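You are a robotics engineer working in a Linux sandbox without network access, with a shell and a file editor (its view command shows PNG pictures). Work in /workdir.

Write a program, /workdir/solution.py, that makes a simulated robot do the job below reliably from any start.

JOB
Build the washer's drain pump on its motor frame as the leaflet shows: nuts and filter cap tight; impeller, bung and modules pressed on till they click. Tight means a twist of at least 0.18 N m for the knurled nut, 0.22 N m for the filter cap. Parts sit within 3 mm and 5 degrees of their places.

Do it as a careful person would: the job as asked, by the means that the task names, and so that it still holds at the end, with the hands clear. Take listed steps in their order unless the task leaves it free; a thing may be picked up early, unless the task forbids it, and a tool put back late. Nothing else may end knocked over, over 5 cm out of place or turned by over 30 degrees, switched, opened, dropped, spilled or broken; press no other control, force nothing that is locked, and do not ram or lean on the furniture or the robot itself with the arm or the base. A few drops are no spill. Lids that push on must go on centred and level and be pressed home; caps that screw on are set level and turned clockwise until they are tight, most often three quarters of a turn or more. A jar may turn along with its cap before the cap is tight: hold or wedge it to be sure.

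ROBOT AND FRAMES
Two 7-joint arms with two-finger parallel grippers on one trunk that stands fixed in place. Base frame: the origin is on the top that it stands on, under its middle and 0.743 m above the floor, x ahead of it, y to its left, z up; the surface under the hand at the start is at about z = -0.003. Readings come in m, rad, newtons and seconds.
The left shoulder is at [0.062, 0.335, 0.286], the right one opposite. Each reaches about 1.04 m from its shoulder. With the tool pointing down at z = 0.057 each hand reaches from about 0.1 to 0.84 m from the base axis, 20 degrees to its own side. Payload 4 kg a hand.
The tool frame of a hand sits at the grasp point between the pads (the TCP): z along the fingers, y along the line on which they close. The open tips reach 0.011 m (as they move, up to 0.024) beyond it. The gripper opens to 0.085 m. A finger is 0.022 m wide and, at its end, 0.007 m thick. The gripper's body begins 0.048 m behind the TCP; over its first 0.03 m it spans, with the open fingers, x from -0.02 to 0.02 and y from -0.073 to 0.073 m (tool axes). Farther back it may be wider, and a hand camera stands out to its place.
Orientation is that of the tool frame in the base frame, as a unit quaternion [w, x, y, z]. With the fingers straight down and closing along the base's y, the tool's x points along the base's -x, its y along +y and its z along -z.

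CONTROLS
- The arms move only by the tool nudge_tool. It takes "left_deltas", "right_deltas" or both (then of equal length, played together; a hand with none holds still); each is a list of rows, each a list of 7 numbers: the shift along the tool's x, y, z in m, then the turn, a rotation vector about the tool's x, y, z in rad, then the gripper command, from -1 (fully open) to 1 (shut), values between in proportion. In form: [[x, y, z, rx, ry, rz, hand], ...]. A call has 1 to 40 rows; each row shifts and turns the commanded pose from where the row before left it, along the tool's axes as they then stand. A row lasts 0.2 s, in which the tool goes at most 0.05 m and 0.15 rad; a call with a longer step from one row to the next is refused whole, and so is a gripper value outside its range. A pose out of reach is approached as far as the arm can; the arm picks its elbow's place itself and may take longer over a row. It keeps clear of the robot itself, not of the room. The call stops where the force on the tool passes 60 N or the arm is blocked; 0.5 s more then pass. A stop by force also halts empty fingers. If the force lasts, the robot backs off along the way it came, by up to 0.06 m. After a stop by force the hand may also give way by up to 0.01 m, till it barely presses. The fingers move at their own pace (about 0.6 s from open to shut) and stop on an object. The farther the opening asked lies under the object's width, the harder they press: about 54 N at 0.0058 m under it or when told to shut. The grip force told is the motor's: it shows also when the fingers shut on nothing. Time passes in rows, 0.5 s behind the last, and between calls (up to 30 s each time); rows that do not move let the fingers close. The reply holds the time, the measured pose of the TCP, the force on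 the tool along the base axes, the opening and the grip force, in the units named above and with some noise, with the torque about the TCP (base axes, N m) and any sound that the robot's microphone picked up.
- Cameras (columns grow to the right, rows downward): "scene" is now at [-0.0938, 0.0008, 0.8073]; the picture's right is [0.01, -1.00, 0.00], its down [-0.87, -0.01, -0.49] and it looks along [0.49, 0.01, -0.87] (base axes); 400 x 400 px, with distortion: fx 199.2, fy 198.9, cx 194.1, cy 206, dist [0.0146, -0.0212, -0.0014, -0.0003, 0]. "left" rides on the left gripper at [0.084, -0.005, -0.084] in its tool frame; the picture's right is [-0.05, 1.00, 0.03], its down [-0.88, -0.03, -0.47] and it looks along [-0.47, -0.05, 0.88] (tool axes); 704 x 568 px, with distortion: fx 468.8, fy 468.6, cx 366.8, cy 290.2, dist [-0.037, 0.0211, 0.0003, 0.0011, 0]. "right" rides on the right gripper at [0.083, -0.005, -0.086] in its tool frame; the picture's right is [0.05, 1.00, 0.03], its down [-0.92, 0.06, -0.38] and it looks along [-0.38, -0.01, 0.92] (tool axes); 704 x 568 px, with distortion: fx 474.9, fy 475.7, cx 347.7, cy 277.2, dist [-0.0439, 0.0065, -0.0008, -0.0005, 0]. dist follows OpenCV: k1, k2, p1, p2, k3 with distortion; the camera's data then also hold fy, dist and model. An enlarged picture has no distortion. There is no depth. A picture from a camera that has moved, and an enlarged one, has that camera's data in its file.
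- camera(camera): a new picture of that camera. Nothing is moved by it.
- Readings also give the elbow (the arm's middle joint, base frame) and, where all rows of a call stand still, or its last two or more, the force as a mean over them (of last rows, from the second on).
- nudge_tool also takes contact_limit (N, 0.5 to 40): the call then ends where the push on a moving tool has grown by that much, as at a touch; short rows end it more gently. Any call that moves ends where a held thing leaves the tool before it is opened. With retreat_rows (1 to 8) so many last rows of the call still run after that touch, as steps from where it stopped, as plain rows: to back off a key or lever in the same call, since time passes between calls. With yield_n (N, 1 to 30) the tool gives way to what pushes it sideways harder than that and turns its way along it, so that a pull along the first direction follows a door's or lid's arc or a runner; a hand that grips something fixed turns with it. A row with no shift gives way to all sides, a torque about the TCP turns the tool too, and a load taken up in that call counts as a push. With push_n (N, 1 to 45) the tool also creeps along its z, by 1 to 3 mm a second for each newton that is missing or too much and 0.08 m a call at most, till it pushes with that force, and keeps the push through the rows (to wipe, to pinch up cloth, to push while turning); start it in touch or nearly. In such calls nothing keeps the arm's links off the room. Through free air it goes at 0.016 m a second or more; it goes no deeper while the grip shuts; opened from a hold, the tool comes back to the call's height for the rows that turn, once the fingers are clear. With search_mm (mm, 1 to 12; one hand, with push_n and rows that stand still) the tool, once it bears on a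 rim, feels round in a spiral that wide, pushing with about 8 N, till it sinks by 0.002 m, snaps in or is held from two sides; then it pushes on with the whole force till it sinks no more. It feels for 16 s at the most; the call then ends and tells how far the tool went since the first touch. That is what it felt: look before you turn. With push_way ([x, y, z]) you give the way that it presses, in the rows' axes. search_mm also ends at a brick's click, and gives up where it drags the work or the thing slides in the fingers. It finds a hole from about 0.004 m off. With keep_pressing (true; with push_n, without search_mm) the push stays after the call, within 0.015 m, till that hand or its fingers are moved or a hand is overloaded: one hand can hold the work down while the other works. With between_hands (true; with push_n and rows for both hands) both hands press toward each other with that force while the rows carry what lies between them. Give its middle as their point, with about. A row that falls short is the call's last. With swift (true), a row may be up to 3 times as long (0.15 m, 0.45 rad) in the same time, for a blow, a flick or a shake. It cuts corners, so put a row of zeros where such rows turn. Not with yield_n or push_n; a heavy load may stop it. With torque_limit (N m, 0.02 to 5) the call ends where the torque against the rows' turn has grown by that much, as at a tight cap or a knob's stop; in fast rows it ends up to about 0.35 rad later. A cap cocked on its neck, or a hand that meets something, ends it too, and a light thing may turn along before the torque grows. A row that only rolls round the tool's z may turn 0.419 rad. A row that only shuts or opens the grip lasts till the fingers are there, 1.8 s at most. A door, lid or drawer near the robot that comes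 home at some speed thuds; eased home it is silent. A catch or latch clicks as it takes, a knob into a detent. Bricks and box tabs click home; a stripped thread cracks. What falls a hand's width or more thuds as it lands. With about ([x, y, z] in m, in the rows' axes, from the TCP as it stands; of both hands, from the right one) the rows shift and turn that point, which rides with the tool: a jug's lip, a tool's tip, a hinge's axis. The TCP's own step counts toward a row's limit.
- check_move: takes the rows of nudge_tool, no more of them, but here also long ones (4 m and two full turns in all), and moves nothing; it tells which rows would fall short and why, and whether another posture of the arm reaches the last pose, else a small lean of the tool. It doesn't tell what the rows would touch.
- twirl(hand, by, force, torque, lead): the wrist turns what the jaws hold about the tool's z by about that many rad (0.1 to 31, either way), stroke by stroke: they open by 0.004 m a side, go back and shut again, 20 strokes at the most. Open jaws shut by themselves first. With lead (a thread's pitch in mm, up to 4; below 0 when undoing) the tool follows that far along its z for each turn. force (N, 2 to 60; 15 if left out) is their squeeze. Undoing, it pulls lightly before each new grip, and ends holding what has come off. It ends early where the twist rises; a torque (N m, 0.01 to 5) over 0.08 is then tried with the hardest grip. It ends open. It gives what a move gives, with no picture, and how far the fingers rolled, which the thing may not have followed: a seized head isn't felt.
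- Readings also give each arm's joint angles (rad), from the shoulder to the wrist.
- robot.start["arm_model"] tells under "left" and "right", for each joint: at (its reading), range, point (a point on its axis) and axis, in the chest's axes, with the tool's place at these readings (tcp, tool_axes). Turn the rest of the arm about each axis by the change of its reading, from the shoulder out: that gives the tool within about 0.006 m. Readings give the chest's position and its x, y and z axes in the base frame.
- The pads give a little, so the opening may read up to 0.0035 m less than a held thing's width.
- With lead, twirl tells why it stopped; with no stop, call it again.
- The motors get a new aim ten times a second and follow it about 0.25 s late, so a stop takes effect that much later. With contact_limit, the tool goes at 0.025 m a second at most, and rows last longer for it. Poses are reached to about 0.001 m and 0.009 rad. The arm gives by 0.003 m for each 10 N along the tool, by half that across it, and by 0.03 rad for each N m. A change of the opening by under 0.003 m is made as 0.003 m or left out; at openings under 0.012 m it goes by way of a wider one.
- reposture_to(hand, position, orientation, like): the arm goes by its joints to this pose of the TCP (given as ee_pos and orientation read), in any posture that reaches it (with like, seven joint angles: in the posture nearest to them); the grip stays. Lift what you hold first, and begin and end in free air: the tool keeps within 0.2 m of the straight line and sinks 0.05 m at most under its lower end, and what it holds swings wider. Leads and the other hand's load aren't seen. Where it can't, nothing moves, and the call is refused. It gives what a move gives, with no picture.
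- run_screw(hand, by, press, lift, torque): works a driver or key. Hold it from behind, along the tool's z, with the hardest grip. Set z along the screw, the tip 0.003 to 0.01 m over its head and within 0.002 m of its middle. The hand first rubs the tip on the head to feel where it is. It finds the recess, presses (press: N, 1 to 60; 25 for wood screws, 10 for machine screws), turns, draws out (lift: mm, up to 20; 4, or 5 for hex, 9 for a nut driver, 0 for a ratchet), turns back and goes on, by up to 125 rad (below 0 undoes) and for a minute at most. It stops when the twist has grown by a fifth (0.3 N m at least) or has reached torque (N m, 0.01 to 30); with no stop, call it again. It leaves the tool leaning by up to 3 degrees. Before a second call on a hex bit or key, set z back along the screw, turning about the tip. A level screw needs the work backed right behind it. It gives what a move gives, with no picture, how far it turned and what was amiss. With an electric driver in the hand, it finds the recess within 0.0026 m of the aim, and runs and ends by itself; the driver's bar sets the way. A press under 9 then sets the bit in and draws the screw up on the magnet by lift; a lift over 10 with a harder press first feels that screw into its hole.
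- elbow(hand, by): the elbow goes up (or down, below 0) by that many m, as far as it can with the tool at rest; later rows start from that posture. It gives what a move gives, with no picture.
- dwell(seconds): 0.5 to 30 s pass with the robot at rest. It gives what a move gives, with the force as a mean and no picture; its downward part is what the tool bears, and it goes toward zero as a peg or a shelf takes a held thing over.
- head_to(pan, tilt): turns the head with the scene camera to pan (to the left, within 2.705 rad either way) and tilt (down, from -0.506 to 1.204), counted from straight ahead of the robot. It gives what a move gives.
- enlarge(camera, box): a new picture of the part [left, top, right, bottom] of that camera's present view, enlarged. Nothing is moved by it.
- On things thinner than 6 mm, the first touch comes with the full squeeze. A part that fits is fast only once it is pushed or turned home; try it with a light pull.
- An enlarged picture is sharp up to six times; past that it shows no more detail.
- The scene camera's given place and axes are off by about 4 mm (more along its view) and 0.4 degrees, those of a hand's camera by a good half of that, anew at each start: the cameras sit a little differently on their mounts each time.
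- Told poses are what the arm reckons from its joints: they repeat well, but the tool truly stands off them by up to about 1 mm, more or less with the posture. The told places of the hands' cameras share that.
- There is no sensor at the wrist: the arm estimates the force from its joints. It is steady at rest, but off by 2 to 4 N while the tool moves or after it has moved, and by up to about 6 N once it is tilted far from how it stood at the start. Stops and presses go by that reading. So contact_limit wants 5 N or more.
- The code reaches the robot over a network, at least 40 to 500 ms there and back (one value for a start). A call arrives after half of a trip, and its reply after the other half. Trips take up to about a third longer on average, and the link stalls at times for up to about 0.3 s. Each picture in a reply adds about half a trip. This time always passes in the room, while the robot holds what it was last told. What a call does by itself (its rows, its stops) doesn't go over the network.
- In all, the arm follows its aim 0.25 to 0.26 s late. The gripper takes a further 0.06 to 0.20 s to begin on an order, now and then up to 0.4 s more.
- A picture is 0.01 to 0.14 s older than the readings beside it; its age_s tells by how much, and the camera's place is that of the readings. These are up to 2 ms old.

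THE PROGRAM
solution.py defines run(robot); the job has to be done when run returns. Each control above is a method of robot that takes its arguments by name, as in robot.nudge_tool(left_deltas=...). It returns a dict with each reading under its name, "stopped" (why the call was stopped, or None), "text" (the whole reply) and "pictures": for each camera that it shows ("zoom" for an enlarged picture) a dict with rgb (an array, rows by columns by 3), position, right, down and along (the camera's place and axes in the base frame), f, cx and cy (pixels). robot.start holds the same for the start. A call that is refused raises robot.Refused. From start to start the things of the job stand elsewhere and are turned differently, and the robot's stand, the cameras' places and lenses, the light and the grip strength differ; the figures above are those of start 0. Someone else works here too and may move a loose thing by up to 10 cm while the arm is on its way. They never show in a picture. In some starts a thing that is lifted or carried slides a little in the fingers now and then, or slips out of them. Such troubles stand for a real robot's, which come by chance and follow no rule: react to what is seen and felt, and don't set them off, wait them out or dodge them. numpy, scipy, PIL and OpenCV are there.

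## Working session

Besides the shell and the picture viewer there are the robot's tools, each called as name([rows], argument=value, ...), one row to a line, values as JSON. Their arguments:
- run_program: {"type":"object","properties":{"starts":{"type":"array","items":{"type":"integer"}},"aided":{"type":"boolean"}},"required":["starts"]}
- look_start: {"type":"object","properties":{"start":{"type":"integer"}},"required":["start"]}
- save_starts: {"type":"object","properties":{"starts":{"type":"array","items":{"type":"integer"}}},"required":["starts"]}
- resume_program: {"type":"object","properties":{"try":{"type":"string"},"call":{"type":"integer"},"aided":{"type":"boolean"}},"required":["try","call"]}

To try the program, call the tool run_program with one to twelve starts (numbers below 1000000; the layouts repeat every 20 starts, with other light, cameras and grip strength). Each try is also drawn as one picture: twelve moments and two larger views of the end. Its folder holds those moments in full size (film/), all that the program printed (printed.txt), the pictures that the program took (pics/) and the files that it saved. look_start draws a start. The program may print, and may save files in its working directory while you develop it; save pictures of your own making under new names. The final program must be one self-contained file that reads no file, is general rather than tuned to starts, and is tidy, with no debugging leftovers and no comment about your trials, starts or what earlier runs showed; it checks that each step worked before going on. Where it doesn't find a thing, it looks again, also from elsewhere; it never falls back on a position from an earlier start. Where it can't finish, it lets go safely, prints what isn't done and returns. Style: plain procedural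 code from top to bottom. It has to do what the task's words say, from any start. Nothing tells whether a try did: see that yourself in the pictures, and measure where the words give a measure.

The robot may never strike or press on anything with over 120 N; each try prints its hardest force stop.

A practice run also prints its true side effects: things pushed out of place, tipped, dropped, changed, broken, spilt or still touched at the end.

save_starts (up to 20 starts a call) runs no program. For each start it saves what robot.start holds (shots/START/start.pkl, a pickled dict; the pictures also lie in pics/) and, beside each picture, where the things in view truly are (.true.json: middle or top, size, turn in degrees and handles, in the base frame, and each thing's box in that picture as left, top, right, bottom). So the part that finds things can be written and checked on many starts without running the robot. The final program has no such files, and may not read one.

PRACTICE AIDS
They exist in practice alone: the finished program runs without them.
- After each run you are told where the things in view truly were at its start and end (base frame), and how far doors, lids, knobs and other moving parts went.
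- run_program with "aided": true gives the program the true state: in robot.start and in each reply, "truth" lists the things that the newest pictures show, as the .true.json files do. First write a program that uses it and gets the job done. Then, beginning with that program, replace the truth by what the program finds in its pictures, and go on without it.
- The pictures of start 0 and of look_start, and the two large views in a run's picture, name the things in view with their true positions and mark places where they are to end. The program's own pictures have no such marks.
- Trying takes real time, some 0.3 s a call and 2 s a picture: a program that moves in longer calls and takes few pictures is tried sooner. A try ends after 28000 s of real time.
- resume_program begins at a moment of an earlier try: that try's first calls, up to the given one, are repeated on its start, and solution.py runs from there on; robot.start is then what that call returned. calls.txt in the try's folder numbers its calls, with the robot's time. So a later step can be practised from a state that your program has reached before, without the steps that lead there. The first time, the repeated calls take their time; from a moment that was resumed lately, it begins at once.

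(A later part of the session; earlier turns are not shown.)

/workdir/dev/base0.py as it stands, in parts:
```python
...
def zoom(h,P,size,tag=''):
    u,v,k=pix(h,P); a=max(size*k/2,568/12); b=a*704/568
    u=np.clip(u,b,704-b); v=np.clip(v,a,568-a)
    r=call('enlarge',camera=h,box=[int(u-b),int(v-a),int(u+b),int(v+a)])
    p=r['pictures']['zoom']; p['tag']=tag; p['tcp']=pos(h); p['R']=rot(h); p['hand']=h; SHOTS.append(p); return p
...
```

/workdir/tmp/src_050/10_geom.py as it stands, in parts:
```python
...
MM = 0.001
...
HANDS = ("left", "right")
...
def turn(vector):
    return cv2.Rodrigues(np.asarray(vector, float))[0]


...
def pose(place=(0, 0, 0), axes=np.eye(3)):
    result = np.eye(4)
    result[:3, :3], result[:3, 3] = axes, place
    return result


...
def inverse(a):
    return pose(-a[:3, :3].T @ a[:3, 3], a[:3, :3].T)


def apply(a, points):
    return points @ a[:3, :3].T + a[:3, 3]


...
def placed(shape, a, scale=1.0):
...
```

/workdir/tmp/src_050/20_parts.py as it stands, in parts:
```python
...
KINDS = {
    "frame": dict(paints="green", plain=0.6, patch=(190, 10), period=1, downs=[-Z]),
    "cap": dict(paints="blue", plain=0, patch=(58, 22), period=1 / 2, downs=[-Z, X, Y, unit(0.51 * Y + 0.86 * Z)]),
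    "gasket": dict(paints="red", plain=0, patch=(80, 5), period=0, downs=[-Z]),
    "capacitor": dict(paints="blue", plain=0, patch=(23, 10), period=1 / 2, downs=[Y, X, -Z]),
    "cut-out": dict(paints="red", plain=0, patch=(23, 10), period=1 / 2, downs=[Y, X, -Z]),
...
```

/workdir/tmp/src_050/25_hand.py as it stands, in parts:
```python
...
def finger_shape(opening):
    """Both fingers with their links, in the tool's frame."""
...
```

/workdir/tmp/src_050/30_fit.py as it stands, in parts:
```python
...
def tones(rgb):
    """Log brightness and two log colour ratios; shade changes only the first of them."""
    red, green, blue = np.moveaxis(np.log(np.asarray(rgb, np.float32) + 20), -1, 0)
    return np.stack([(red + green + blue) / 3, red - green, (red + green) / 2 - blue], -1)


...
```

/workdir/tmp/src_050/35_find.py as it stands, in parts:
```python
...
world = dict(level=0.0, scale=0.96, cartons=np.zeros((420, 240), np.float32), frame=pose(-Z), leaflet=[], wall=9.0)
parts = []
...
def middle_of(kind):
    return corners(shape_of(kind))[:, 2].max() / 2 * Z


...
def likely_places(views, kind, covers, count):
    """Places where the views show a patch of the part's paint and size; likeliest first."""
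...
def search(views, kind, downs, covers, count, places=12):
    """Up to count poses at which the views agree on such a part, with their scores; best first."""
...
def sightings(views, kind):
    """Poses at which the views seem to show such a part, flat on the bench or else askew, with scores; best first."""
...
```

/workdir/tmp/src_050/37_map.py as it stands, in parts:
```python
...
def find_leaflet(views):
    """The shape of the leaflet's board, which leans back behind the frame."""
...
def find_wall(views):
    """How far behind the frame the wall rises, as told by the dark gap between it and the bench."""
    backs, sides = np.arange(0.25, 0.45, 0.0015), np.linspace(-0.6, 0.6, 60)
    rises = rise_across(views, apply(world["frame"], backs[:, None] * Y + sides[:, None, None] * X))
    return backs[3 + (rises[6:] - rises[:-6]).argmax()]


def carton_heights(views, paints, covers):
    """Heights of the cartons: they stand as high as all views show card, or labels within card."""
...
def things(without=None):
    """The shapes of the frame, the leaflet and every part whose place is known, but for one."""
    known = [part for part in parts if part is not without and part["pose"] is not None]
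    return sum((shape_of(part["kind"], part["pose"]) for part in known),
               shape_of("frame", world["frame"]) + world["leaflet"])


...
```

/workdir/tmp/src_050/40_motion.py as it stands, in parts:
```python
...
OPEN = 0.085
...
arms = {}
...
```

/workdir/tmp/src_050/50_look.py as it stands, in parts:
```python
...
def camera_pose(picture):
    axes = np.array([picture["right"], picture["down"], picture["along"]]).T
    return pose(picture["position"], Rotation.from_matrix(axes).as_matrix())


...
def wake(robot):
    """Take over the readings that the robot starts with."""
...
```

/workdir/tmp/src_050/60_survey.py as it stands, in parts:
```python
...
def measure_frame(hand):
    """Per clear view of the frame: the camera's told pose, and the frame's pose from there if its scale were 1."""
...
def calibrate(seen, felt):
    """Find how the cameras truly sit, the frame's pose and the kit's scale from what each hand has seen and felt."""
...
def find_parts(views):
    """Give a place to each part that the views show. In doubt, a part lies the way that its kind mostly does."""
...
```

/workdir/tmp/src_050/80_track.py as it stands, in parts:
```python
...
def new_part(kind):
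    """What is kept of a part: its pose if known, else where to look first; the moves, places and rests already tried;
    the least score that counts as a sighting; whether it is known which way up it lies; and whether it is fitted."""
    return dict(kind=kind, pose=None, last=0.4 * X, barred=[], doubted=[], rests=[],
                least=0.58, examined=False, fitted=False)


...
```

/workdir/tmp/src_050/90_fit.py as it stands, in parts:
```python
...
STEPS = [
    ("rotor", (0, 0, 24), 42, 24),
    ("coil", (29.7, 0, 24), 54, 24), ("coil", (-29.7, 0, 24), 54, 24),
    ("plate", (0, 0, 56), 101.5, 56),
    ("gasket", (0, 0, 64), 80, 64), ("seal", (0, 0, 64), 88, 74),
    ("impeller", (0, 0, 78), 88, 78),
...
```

View /workdir/tmp/s147.png

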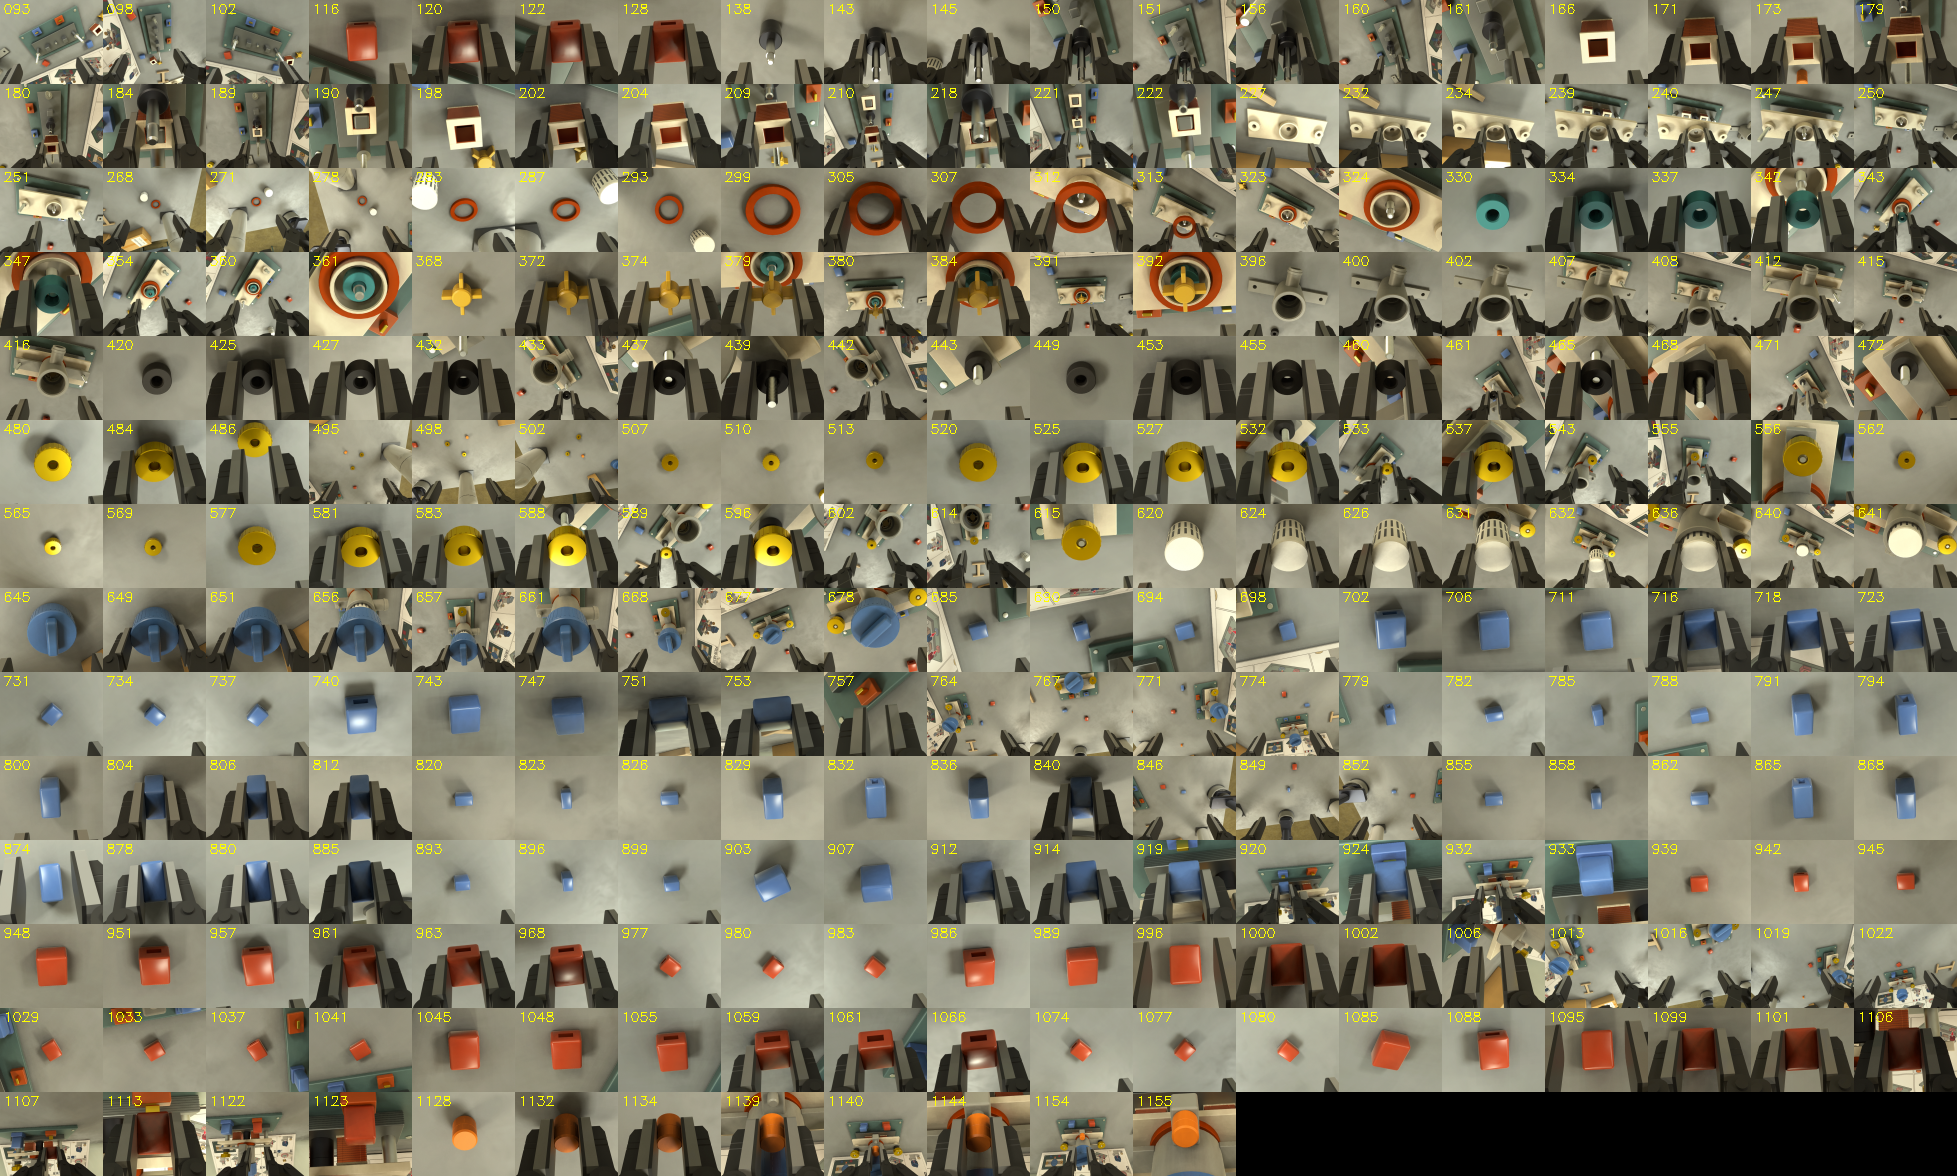

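View /workdir/tmp/s139.png

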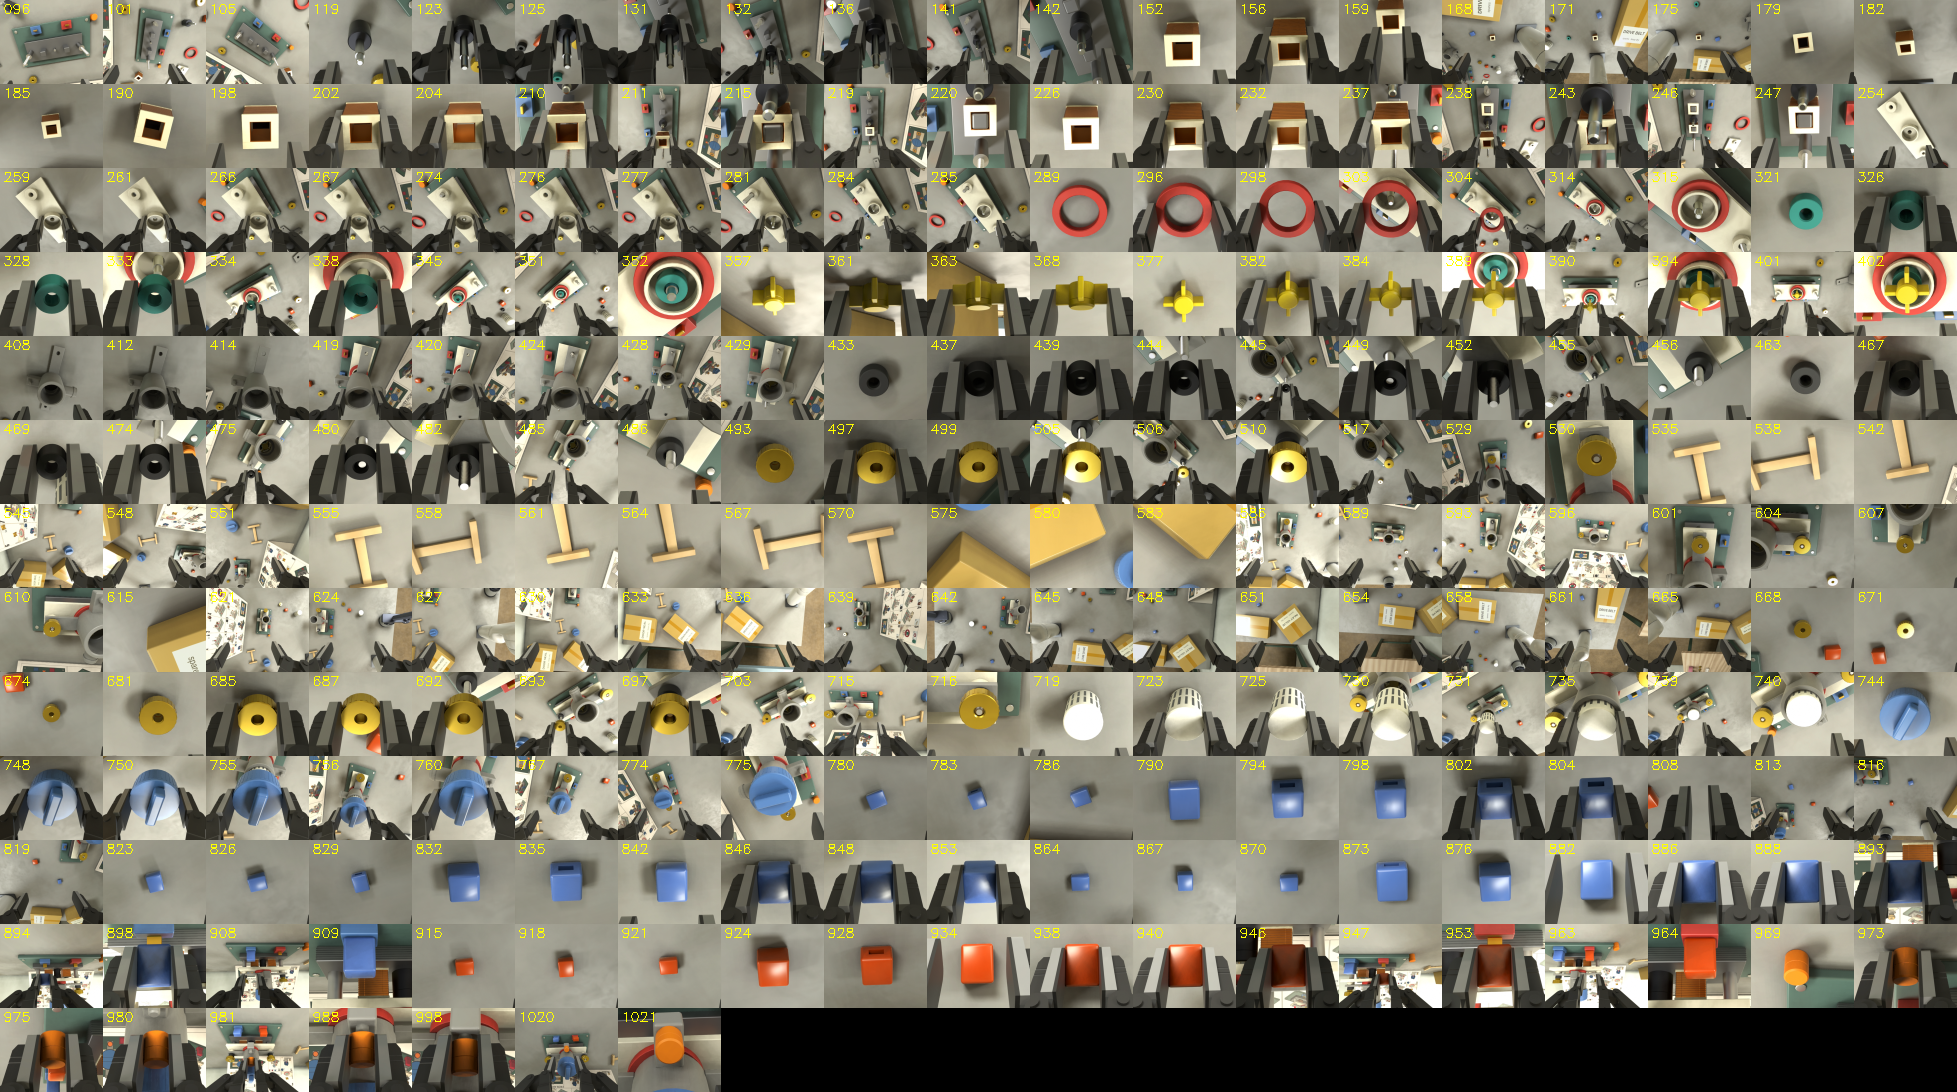

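View /workdir/tmp/s143.png

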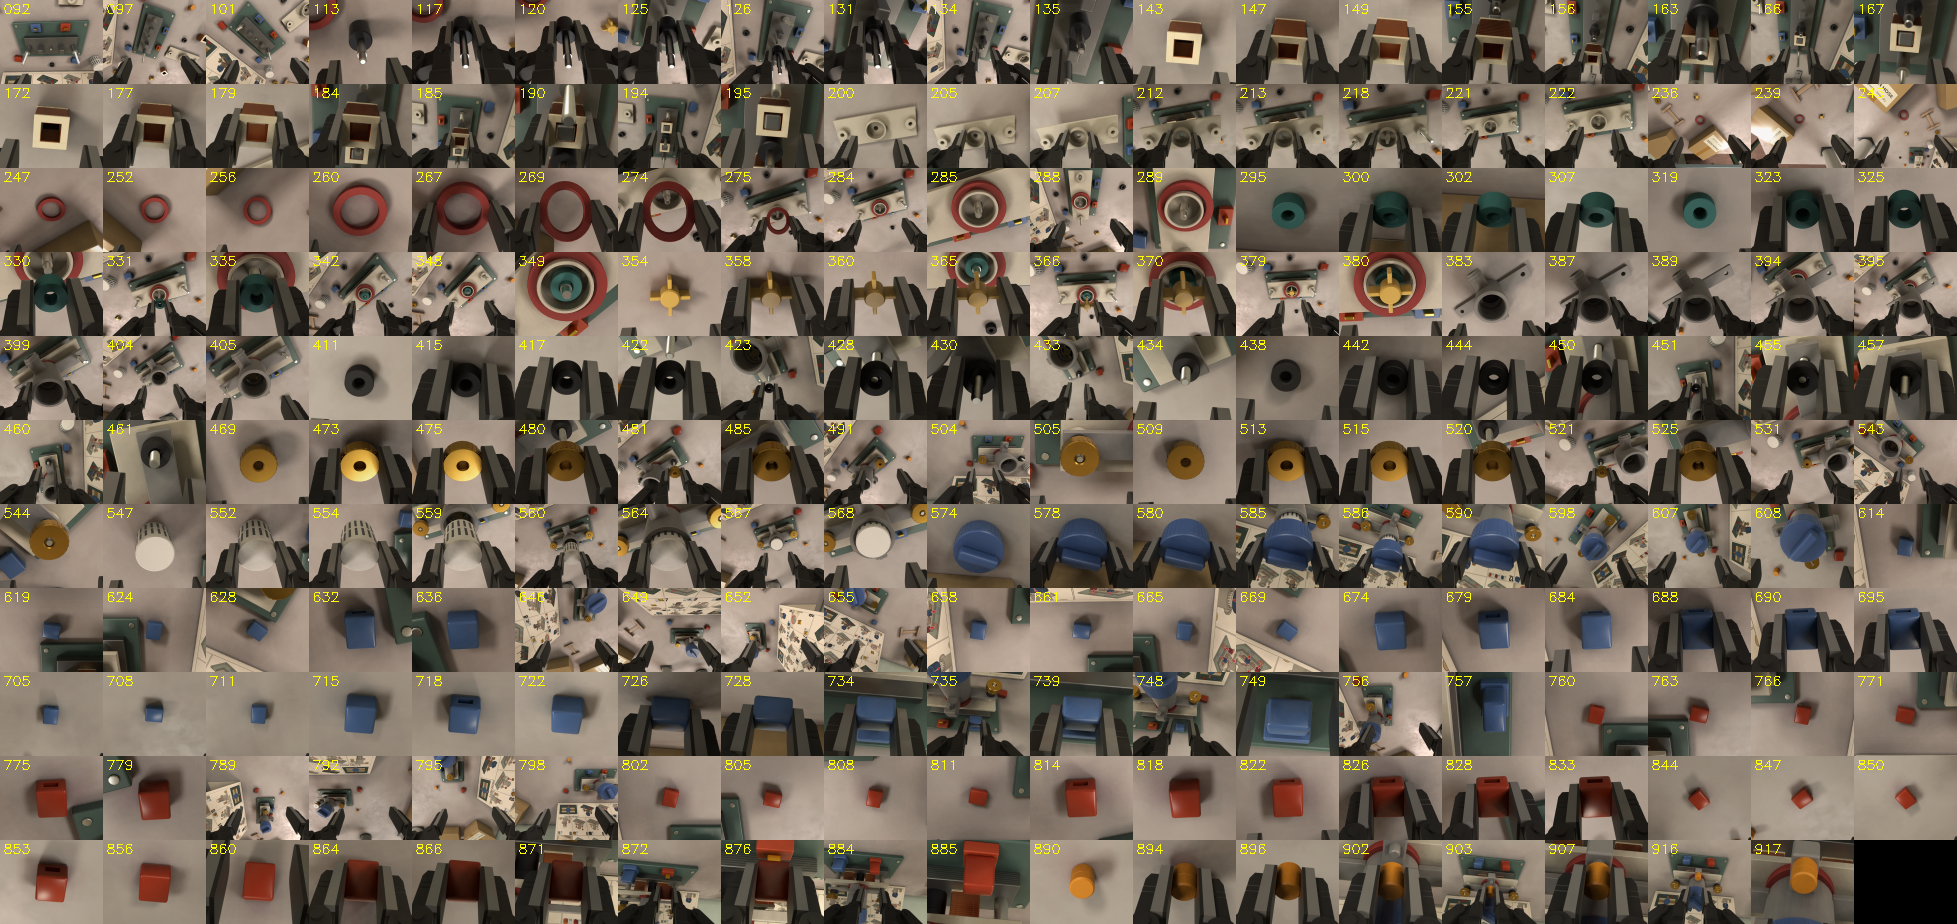

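View /workdir/tmp/s149.png

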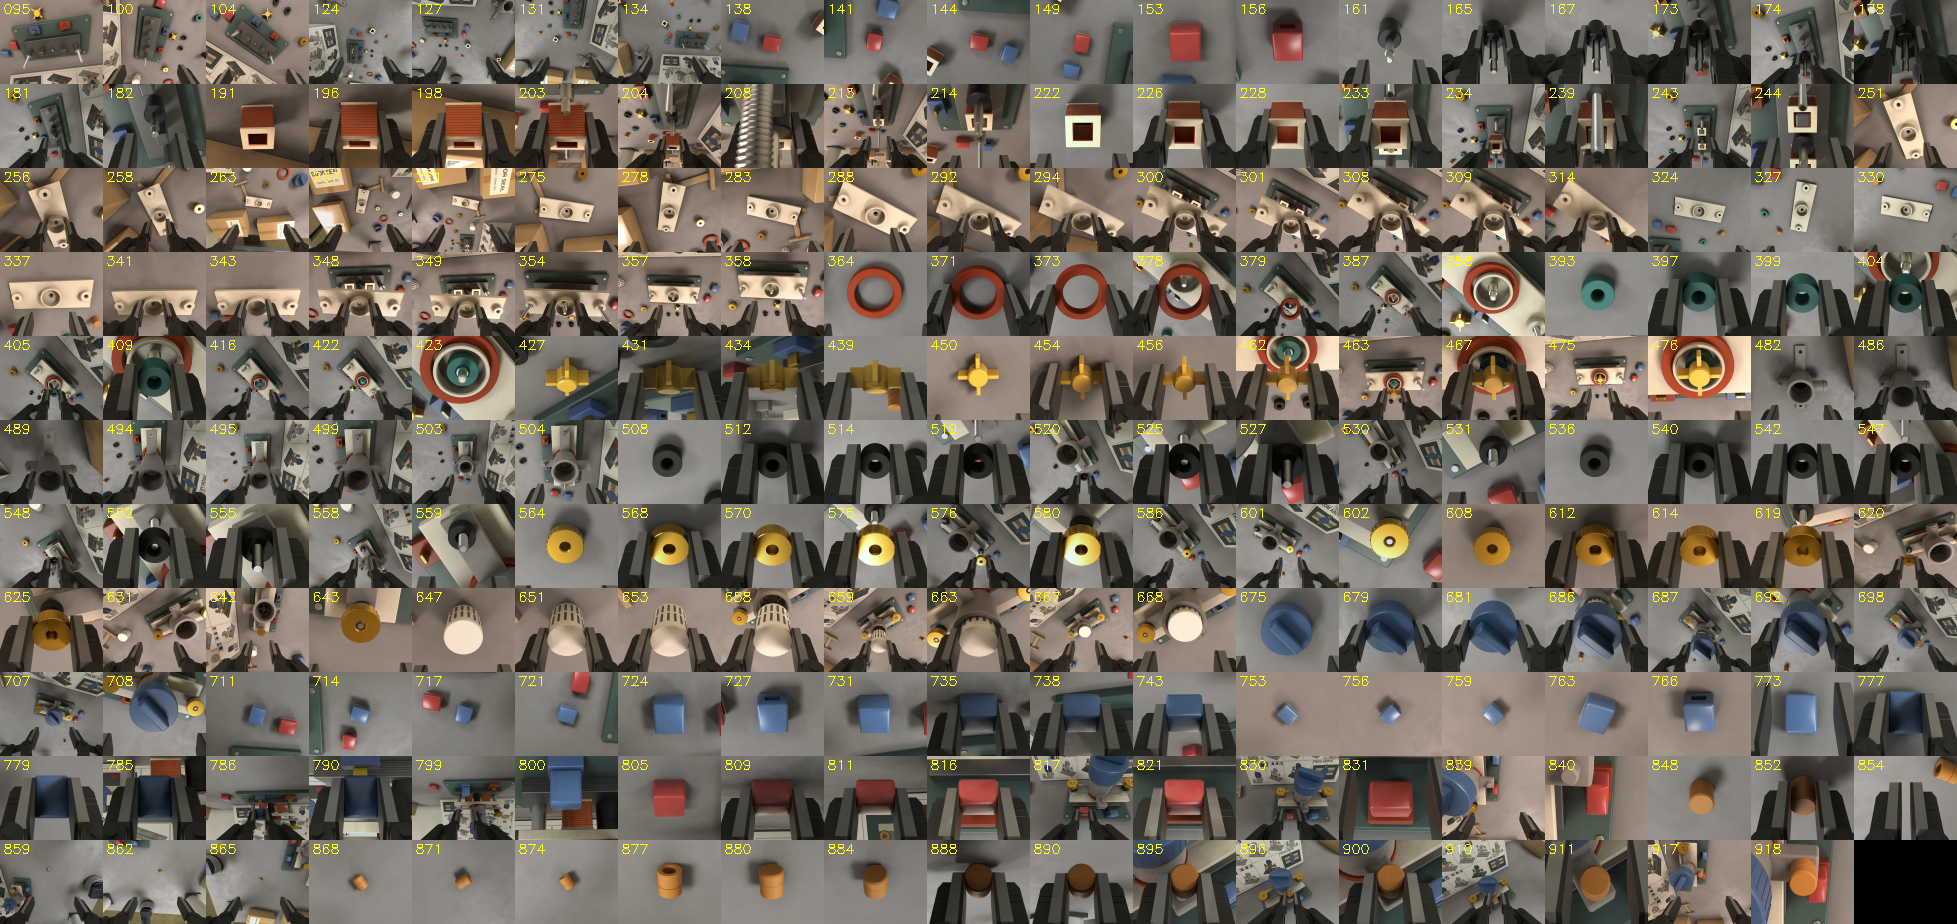

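```bash
cd /workdir && cat > dev/t75.py <<'E'
import pickle,sys,json,time,glob,os
import numpy as np, cv2
exec(open(sys.argv[1]).read())
class R: pass
r=R(); r.start=pickle.load(open('shots/139/start.pkl','rb')); wake(r)
run='runs/050_start139'
world.update(scale=0.95,level=-0.0068)
world['frame']=pose((0.479,0.010,world['level']),turn(np.radians(-95)*Z))
def load(n):
    d=json.load(open(f'{run}/pics/{n}_zoom.json')); rgb=cv2.imread(f'{run}/pics/{n}_zoom.png')[...,::-1]
    return dict(rgb=rgb,tones=cv2.GaussianBlur(tones(rgb),(0,0),0.8),f=d['f'],centre=np.array([d['cx'],d['cy']]),eye=camera_pose(d),fingers=[])
names=sorted([os.path.basename(f).split('_')[0] for f in glob.glob(run+'/pics/*zoom.png')],key=int)
def handed(n,hand):
    v=load(n); v['hand']=hand; v['tool']=v['eye']@inverse(arms[hand]['mount']); v['eye']=v['eye']@arms[hand]['trim']; v['fingers']=placed(finger_shape(OPEN),v['tool']); return v
frame_views=lambda hand:[handed(n,hand) for n in (names[12:17] if hand=='right' else names[17:22])]
seen={h:measure_frame(h) for h in HANDS[::-1]}
calibrate(seen,{h:[-0.0068+0.024*0.95] for h in HANDS})
views=[handed(n,HANDS[i//6]) for i,n in enumerate(names[:12])]
world['leaflet']=find_leaflet(views); world['wall']=find_wall(views); world['blue side']=1
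world['cartons']=carton_heights(views,'card',things())
print(world['level'],world['scale'])
size=world['scale']*MM
parts[:]=[new_part(s[0]) for s in STEPS]
if len(sys.argv)>2:
    find_parts(views)
    for p in parts: print(p['kind'],None if p['pose'] is None else (np.round(p['pose'][:3,3],3),round(p['pose'][2,2],1)))
    for p in parts:
        if p['kind']=='nut': p['pose']=None
    for d in KINDS['nut']['downs']: print([(np.round(w[:2,3],3),round(s,2)) for w,s in search(views,'nut',[d],things(),2)])
    print(np.round(likely_places(views,'nut',things(),30)[:,:2],3))
    sys.exit()
for p,(kind,place,entry,left) in zip(parts[:11],STEPS):
    p['pose']=p['seat']=world['frame']@pose(size*np.array(place)); p['fitted']=True
for ns in ((586,589,593,596),(601,604,607,610),(535,538,542),(555,558,561),(564,567,570)):
  for h in HANDS:
    f=sightings([handed(n,h) for n in ns],'nut')
    print(ns,h,[(np.round(apply(w,middle_of('nut')),3).tolist(),round(float(s),2)) for w,s in f[:3]])
E
echo ok
```

```text
ok
```

save_starts(starts=[139])

```text
shots/139: start.pkl, pics/000_scene.true.json, pics/000_right.true.json, pics/000_left.true.json
```

```bash
cd /workdir && (timeout 500 python3 dev/t75.py solution.py & timeout 500 python3 dev/t75.py solution.py x > tmp/o.txt; wait; cat tmp/o.txt)
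```

```text
-0.006685708354028534 0.9453564475859937
(586, 589, 593, 596) left [([0.475, -0.052, 0.09], 0.45), ([0.219, -0.423, 0.0], 0.42), ([0.577, 0.333, 0.003], 0.4)]
(586, 589, 593, 596) right [([0.577, 0.326, 0.0], 0.35), ([0.67, 0.429, 0.0], 0.29), ([0.651, 0.389, 0.03], 0.29)]
(601, 604, 607, 610) left [([0.475, -0.056, 0.094], 0.4), ([0.331, -0.13, 0.0], 0.27), ([0.424, -0.027, 0.028], 0.05)]
(601, 604, 607, 610) right [([0.336, -0.123, 0.0], 0.27), ([0.468, -0.049, 0.097], 0.23), ([0.467, -0.053, 0.097], 0.21)]
(535, 538, 542) left [([0.571, 0.259, 0.006], 0.4), ([0.579, 0.275, 0.068], 0.1), ([0.561, 0.285, 0.078], 0.05)]
(535, 538, 542) right [([0.559, 0.279, 0.073], 0.17), ([0.557, 0.284, 0.067], 0.12), ([0.577, 0.255, 0.006], 0.11)]
(555, 558, 561) left [([0.571, 0.259, 0.006], 0.39), ([0.565, 0.312, 0.01], 0.18), ([0.583, 0.24, 0.004], 0.16)]
(555, 558, 561) right [([0.576, 0.255, 0.006], 0.15), ([0.56, 0.28, 0.073], 0.11), ([0.579, 0.256, 0.003], 0.11)]
(564, 567, 570) left [([0.578, 0.334, 0.003], 0.31), ([0.569, 0.268, 0.006], 0.3), ([0.576, 0.342, 0.005], 0.27)]
(564, 567, 570) right [([0.573, 0.337, 0.003], 0.13), ([0.577, 0.301, 0.058], 0.1), ([0.574, 0.264, 0.006], 0.08)]
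-0.006685708354028534 0.9453564475859937
rotor (array([ 0.364, -0.06 , -0.007]), np.float64(1.0))
coil (array([ 0.24 , -0.326, -0.007]), np.float64(1.0))
coil (array([ 0.519,  0.179, -0.007]), np.float64(1.0))
plate (array([ 0.333,  0.197, -0.004]), np.float64(1.0))
gasket (array([ 0.304,  0.056, -0.007]), np.float64(1.0))
seal (array([ 0.235, -0.174, -0.007]), np.float64(1.0))
impeller (array([ 0.343,  0.441, -0.007]), np.float64(1.0))
housing (array([ 0.501, -0.232, -0.007]), np.float64(1.0))
buffer (array([ 0.517, -0.347, -0.007]), np.float64(1.0))
buffer (array([ 0.249, -0.062, -0.007]), np.float64(1.0))
nut (array([ 0.568, -0.081, -0.007]), np.float64(1.0))
nut (array([0.565, 0.258, 0.006]), np.float64(-0.0))
filter (array([ 0.202, -0.051, -0.007]), np.float64(1.0))
cap (array([ 0.452,  0.335, -0.007]), np.float64(1.0))
capacitor (array([ 0.359, -0.343,  0.   ]), np.float64(-0.0))
cut-out (array([ 0.279, -0.081,  0.   ]), np.float64(-0.0))
bung (array([ 0.433,  0.122, -0.007]), np.float64(1.0))
[(array([ 0.568, -0.081]), np.float64(0.56)), (array([ 0.337, -0.126]), np.float64(0.5)), (array([0.32 , 0.599]), np.float64(0.29)), (array([ 0.206, -0.509]), np.float64(0.27)), (array([ 0.219, -0.428]), np.float64(0.27)), (array([ 0.205, -0.538]), np.float64(0.23))]
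[(array([ 0.568, -0.081]), np.float64(0.39)), (array([ 0.338, -0.124]), np.float64(0.35)), (array([0.572, 0.254]), np.float64(0.26)), (array([0.317, 0.6  ]), np.float64(0.25)), (array([ 0.205, -0.515]), np.float64(0.2))]
[(array([0.565, 0.258]), np.float64(0.62)), (array([0.554, 0.317]), np.float64(0.6)), (array([ 0.564, -0.072]), np.float64(0.47)), (array([ 0.335, -0.114]), np.float64(0.43)), (array([ 0.198, -0.543]), np.float64(0.37)), (array([ 0.221, -0.432]), np.float64(0.32)), (array([ 0.645, -0.629]), np.float64(0.31)), (array([ 0.205, -0.505]), np.float64(0.29)), (array([0.323, 0.601]), np.float64(0.28)), (array([ 0.266, -0.423]), np.float64(0.21)), (array([ 0.624, -0.404]), np.float64(0.2))]
[[ 0.565 -0.083]
 [ 0.573  0.249]
 [ 0.337 -0.123]
 [ 0.561  0.329]
 [ 0.221 -0.423]
 [ 0.369 -0.599]
 [ 0.201 -0.539]
 [ 0.205 -0.511]
 [ 0.637 -0.623]
 [ 0.277 -0.427]
 [ 0.321  0.597]
 [ 0.621 -0.387]
 [ 0.469  0.593]
 [ 0.533  0.541]
 [ 0.697 -0.587]
 [ 0.721 -0.527]
 [ 0.641  0.633]
 [ 0.505  0.561]
 [ 0.577 -0.635]
 [ 0.705  0.641]
 [ 0.689 -0.487]
 [ 0.669 -0.459]
 [ 0.469 -0.495]
 [ 0.533 -0.583]
 [ 0.425 -0.579]
 [ 0.761  0.641]
 [ 0.349  0.629]
 [ 0.717  0.417]
 [ 0.449 -0.459]
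 [ 0.421  0.629]]
```

View /workdir/tmp/s158.png

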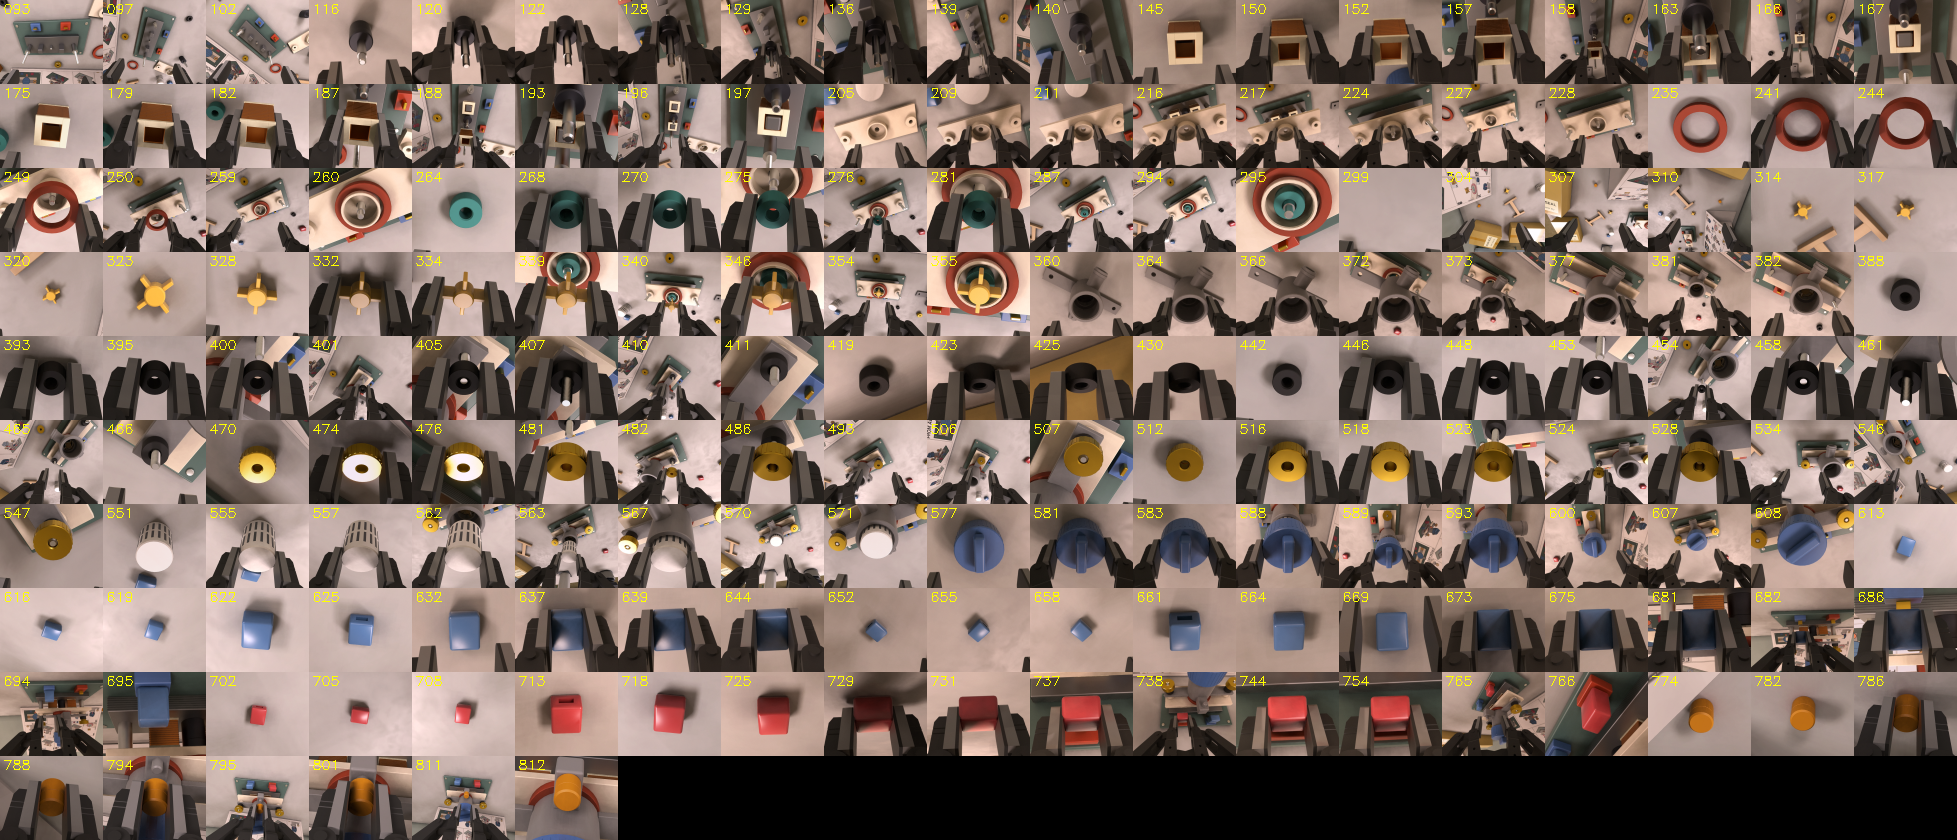

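View /workdir/tmp/s134.png

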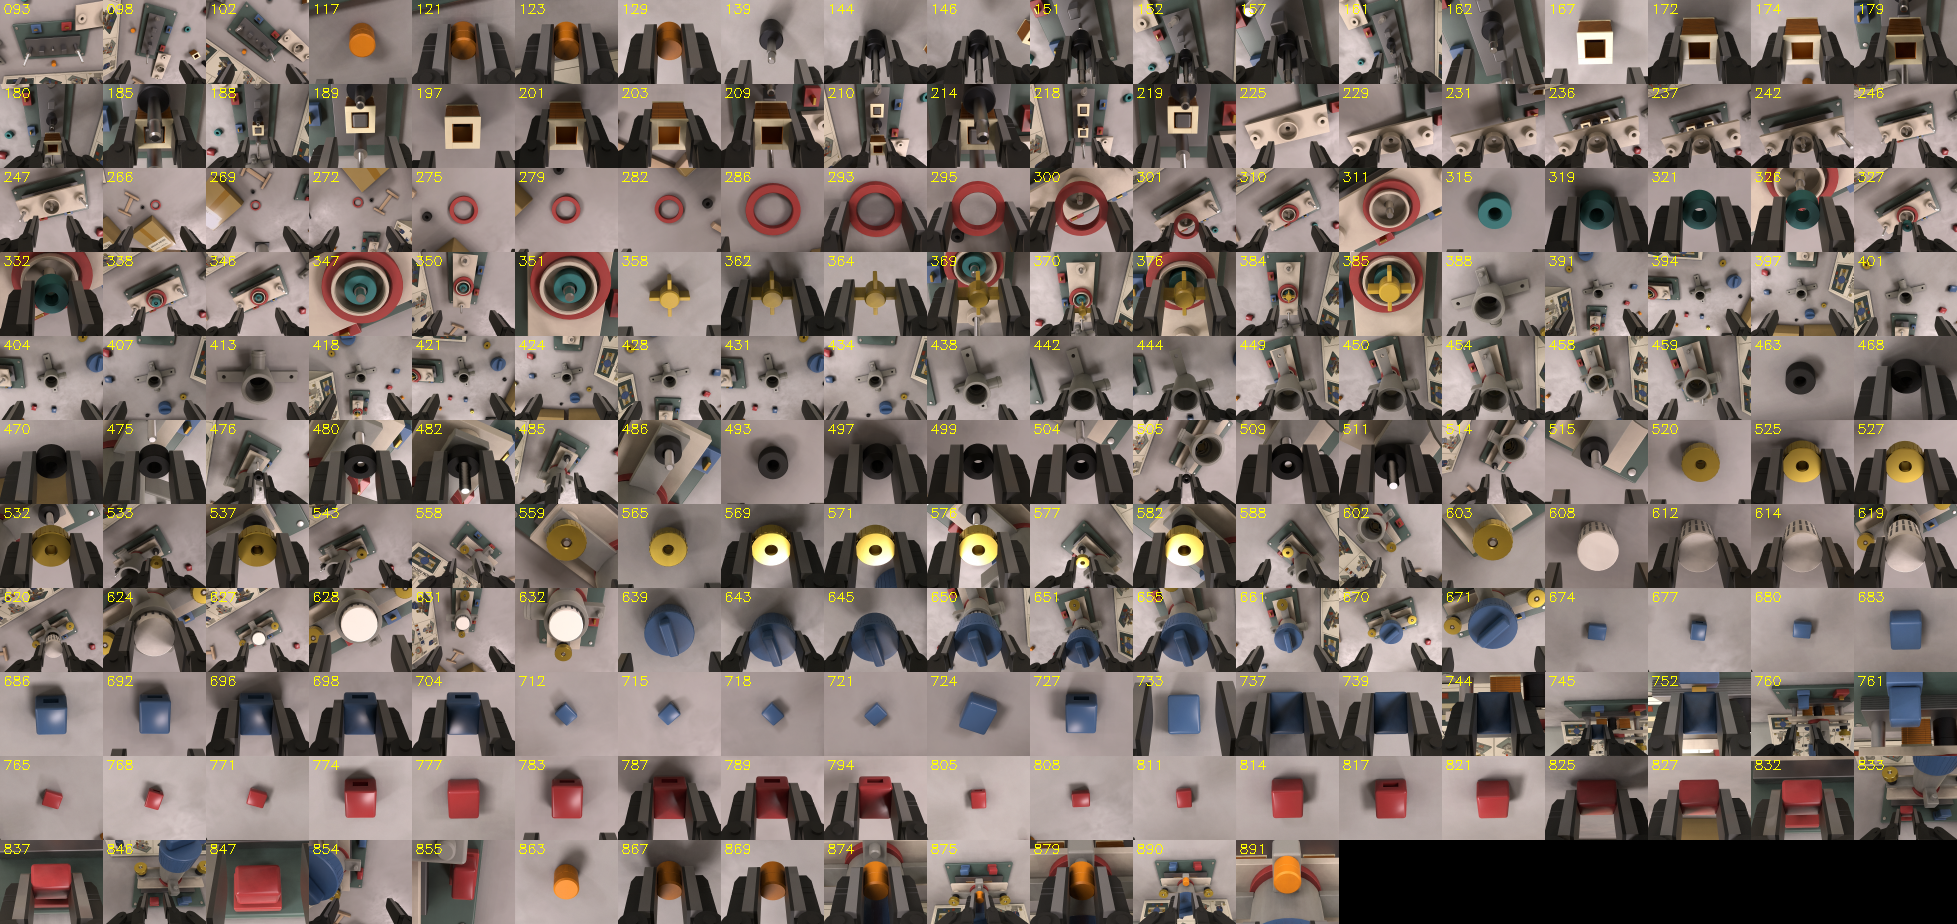

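```bash
cd /workdir && cmp solution.py tmp/final_050.py && echo same && wc solution.py && ls tmp/s1{35,36,37,40,41,45}.png; ls -d */050_* 050_* 2>/dev/null; ls
```

```text
same
  2096  13915 106692 solution.py
tmp/s135.png
tmp/s136.png
tmp/s137.png
tmp/s140.png
tmp/s141.png
tmp/s145.png
runs/050_start134
runs/050_start135
runs/050_start136
runs/050_start137
runs/050_start139
runs/050_start140
runs/050_start141
runs/050_start143
runs/050_start145
runs/050_start147
runs/050_start149
runs/050_start158
__pycache__
dev
ex
final
mk
pics
res
runs
shots
solution.py
src
start0
tmp
```

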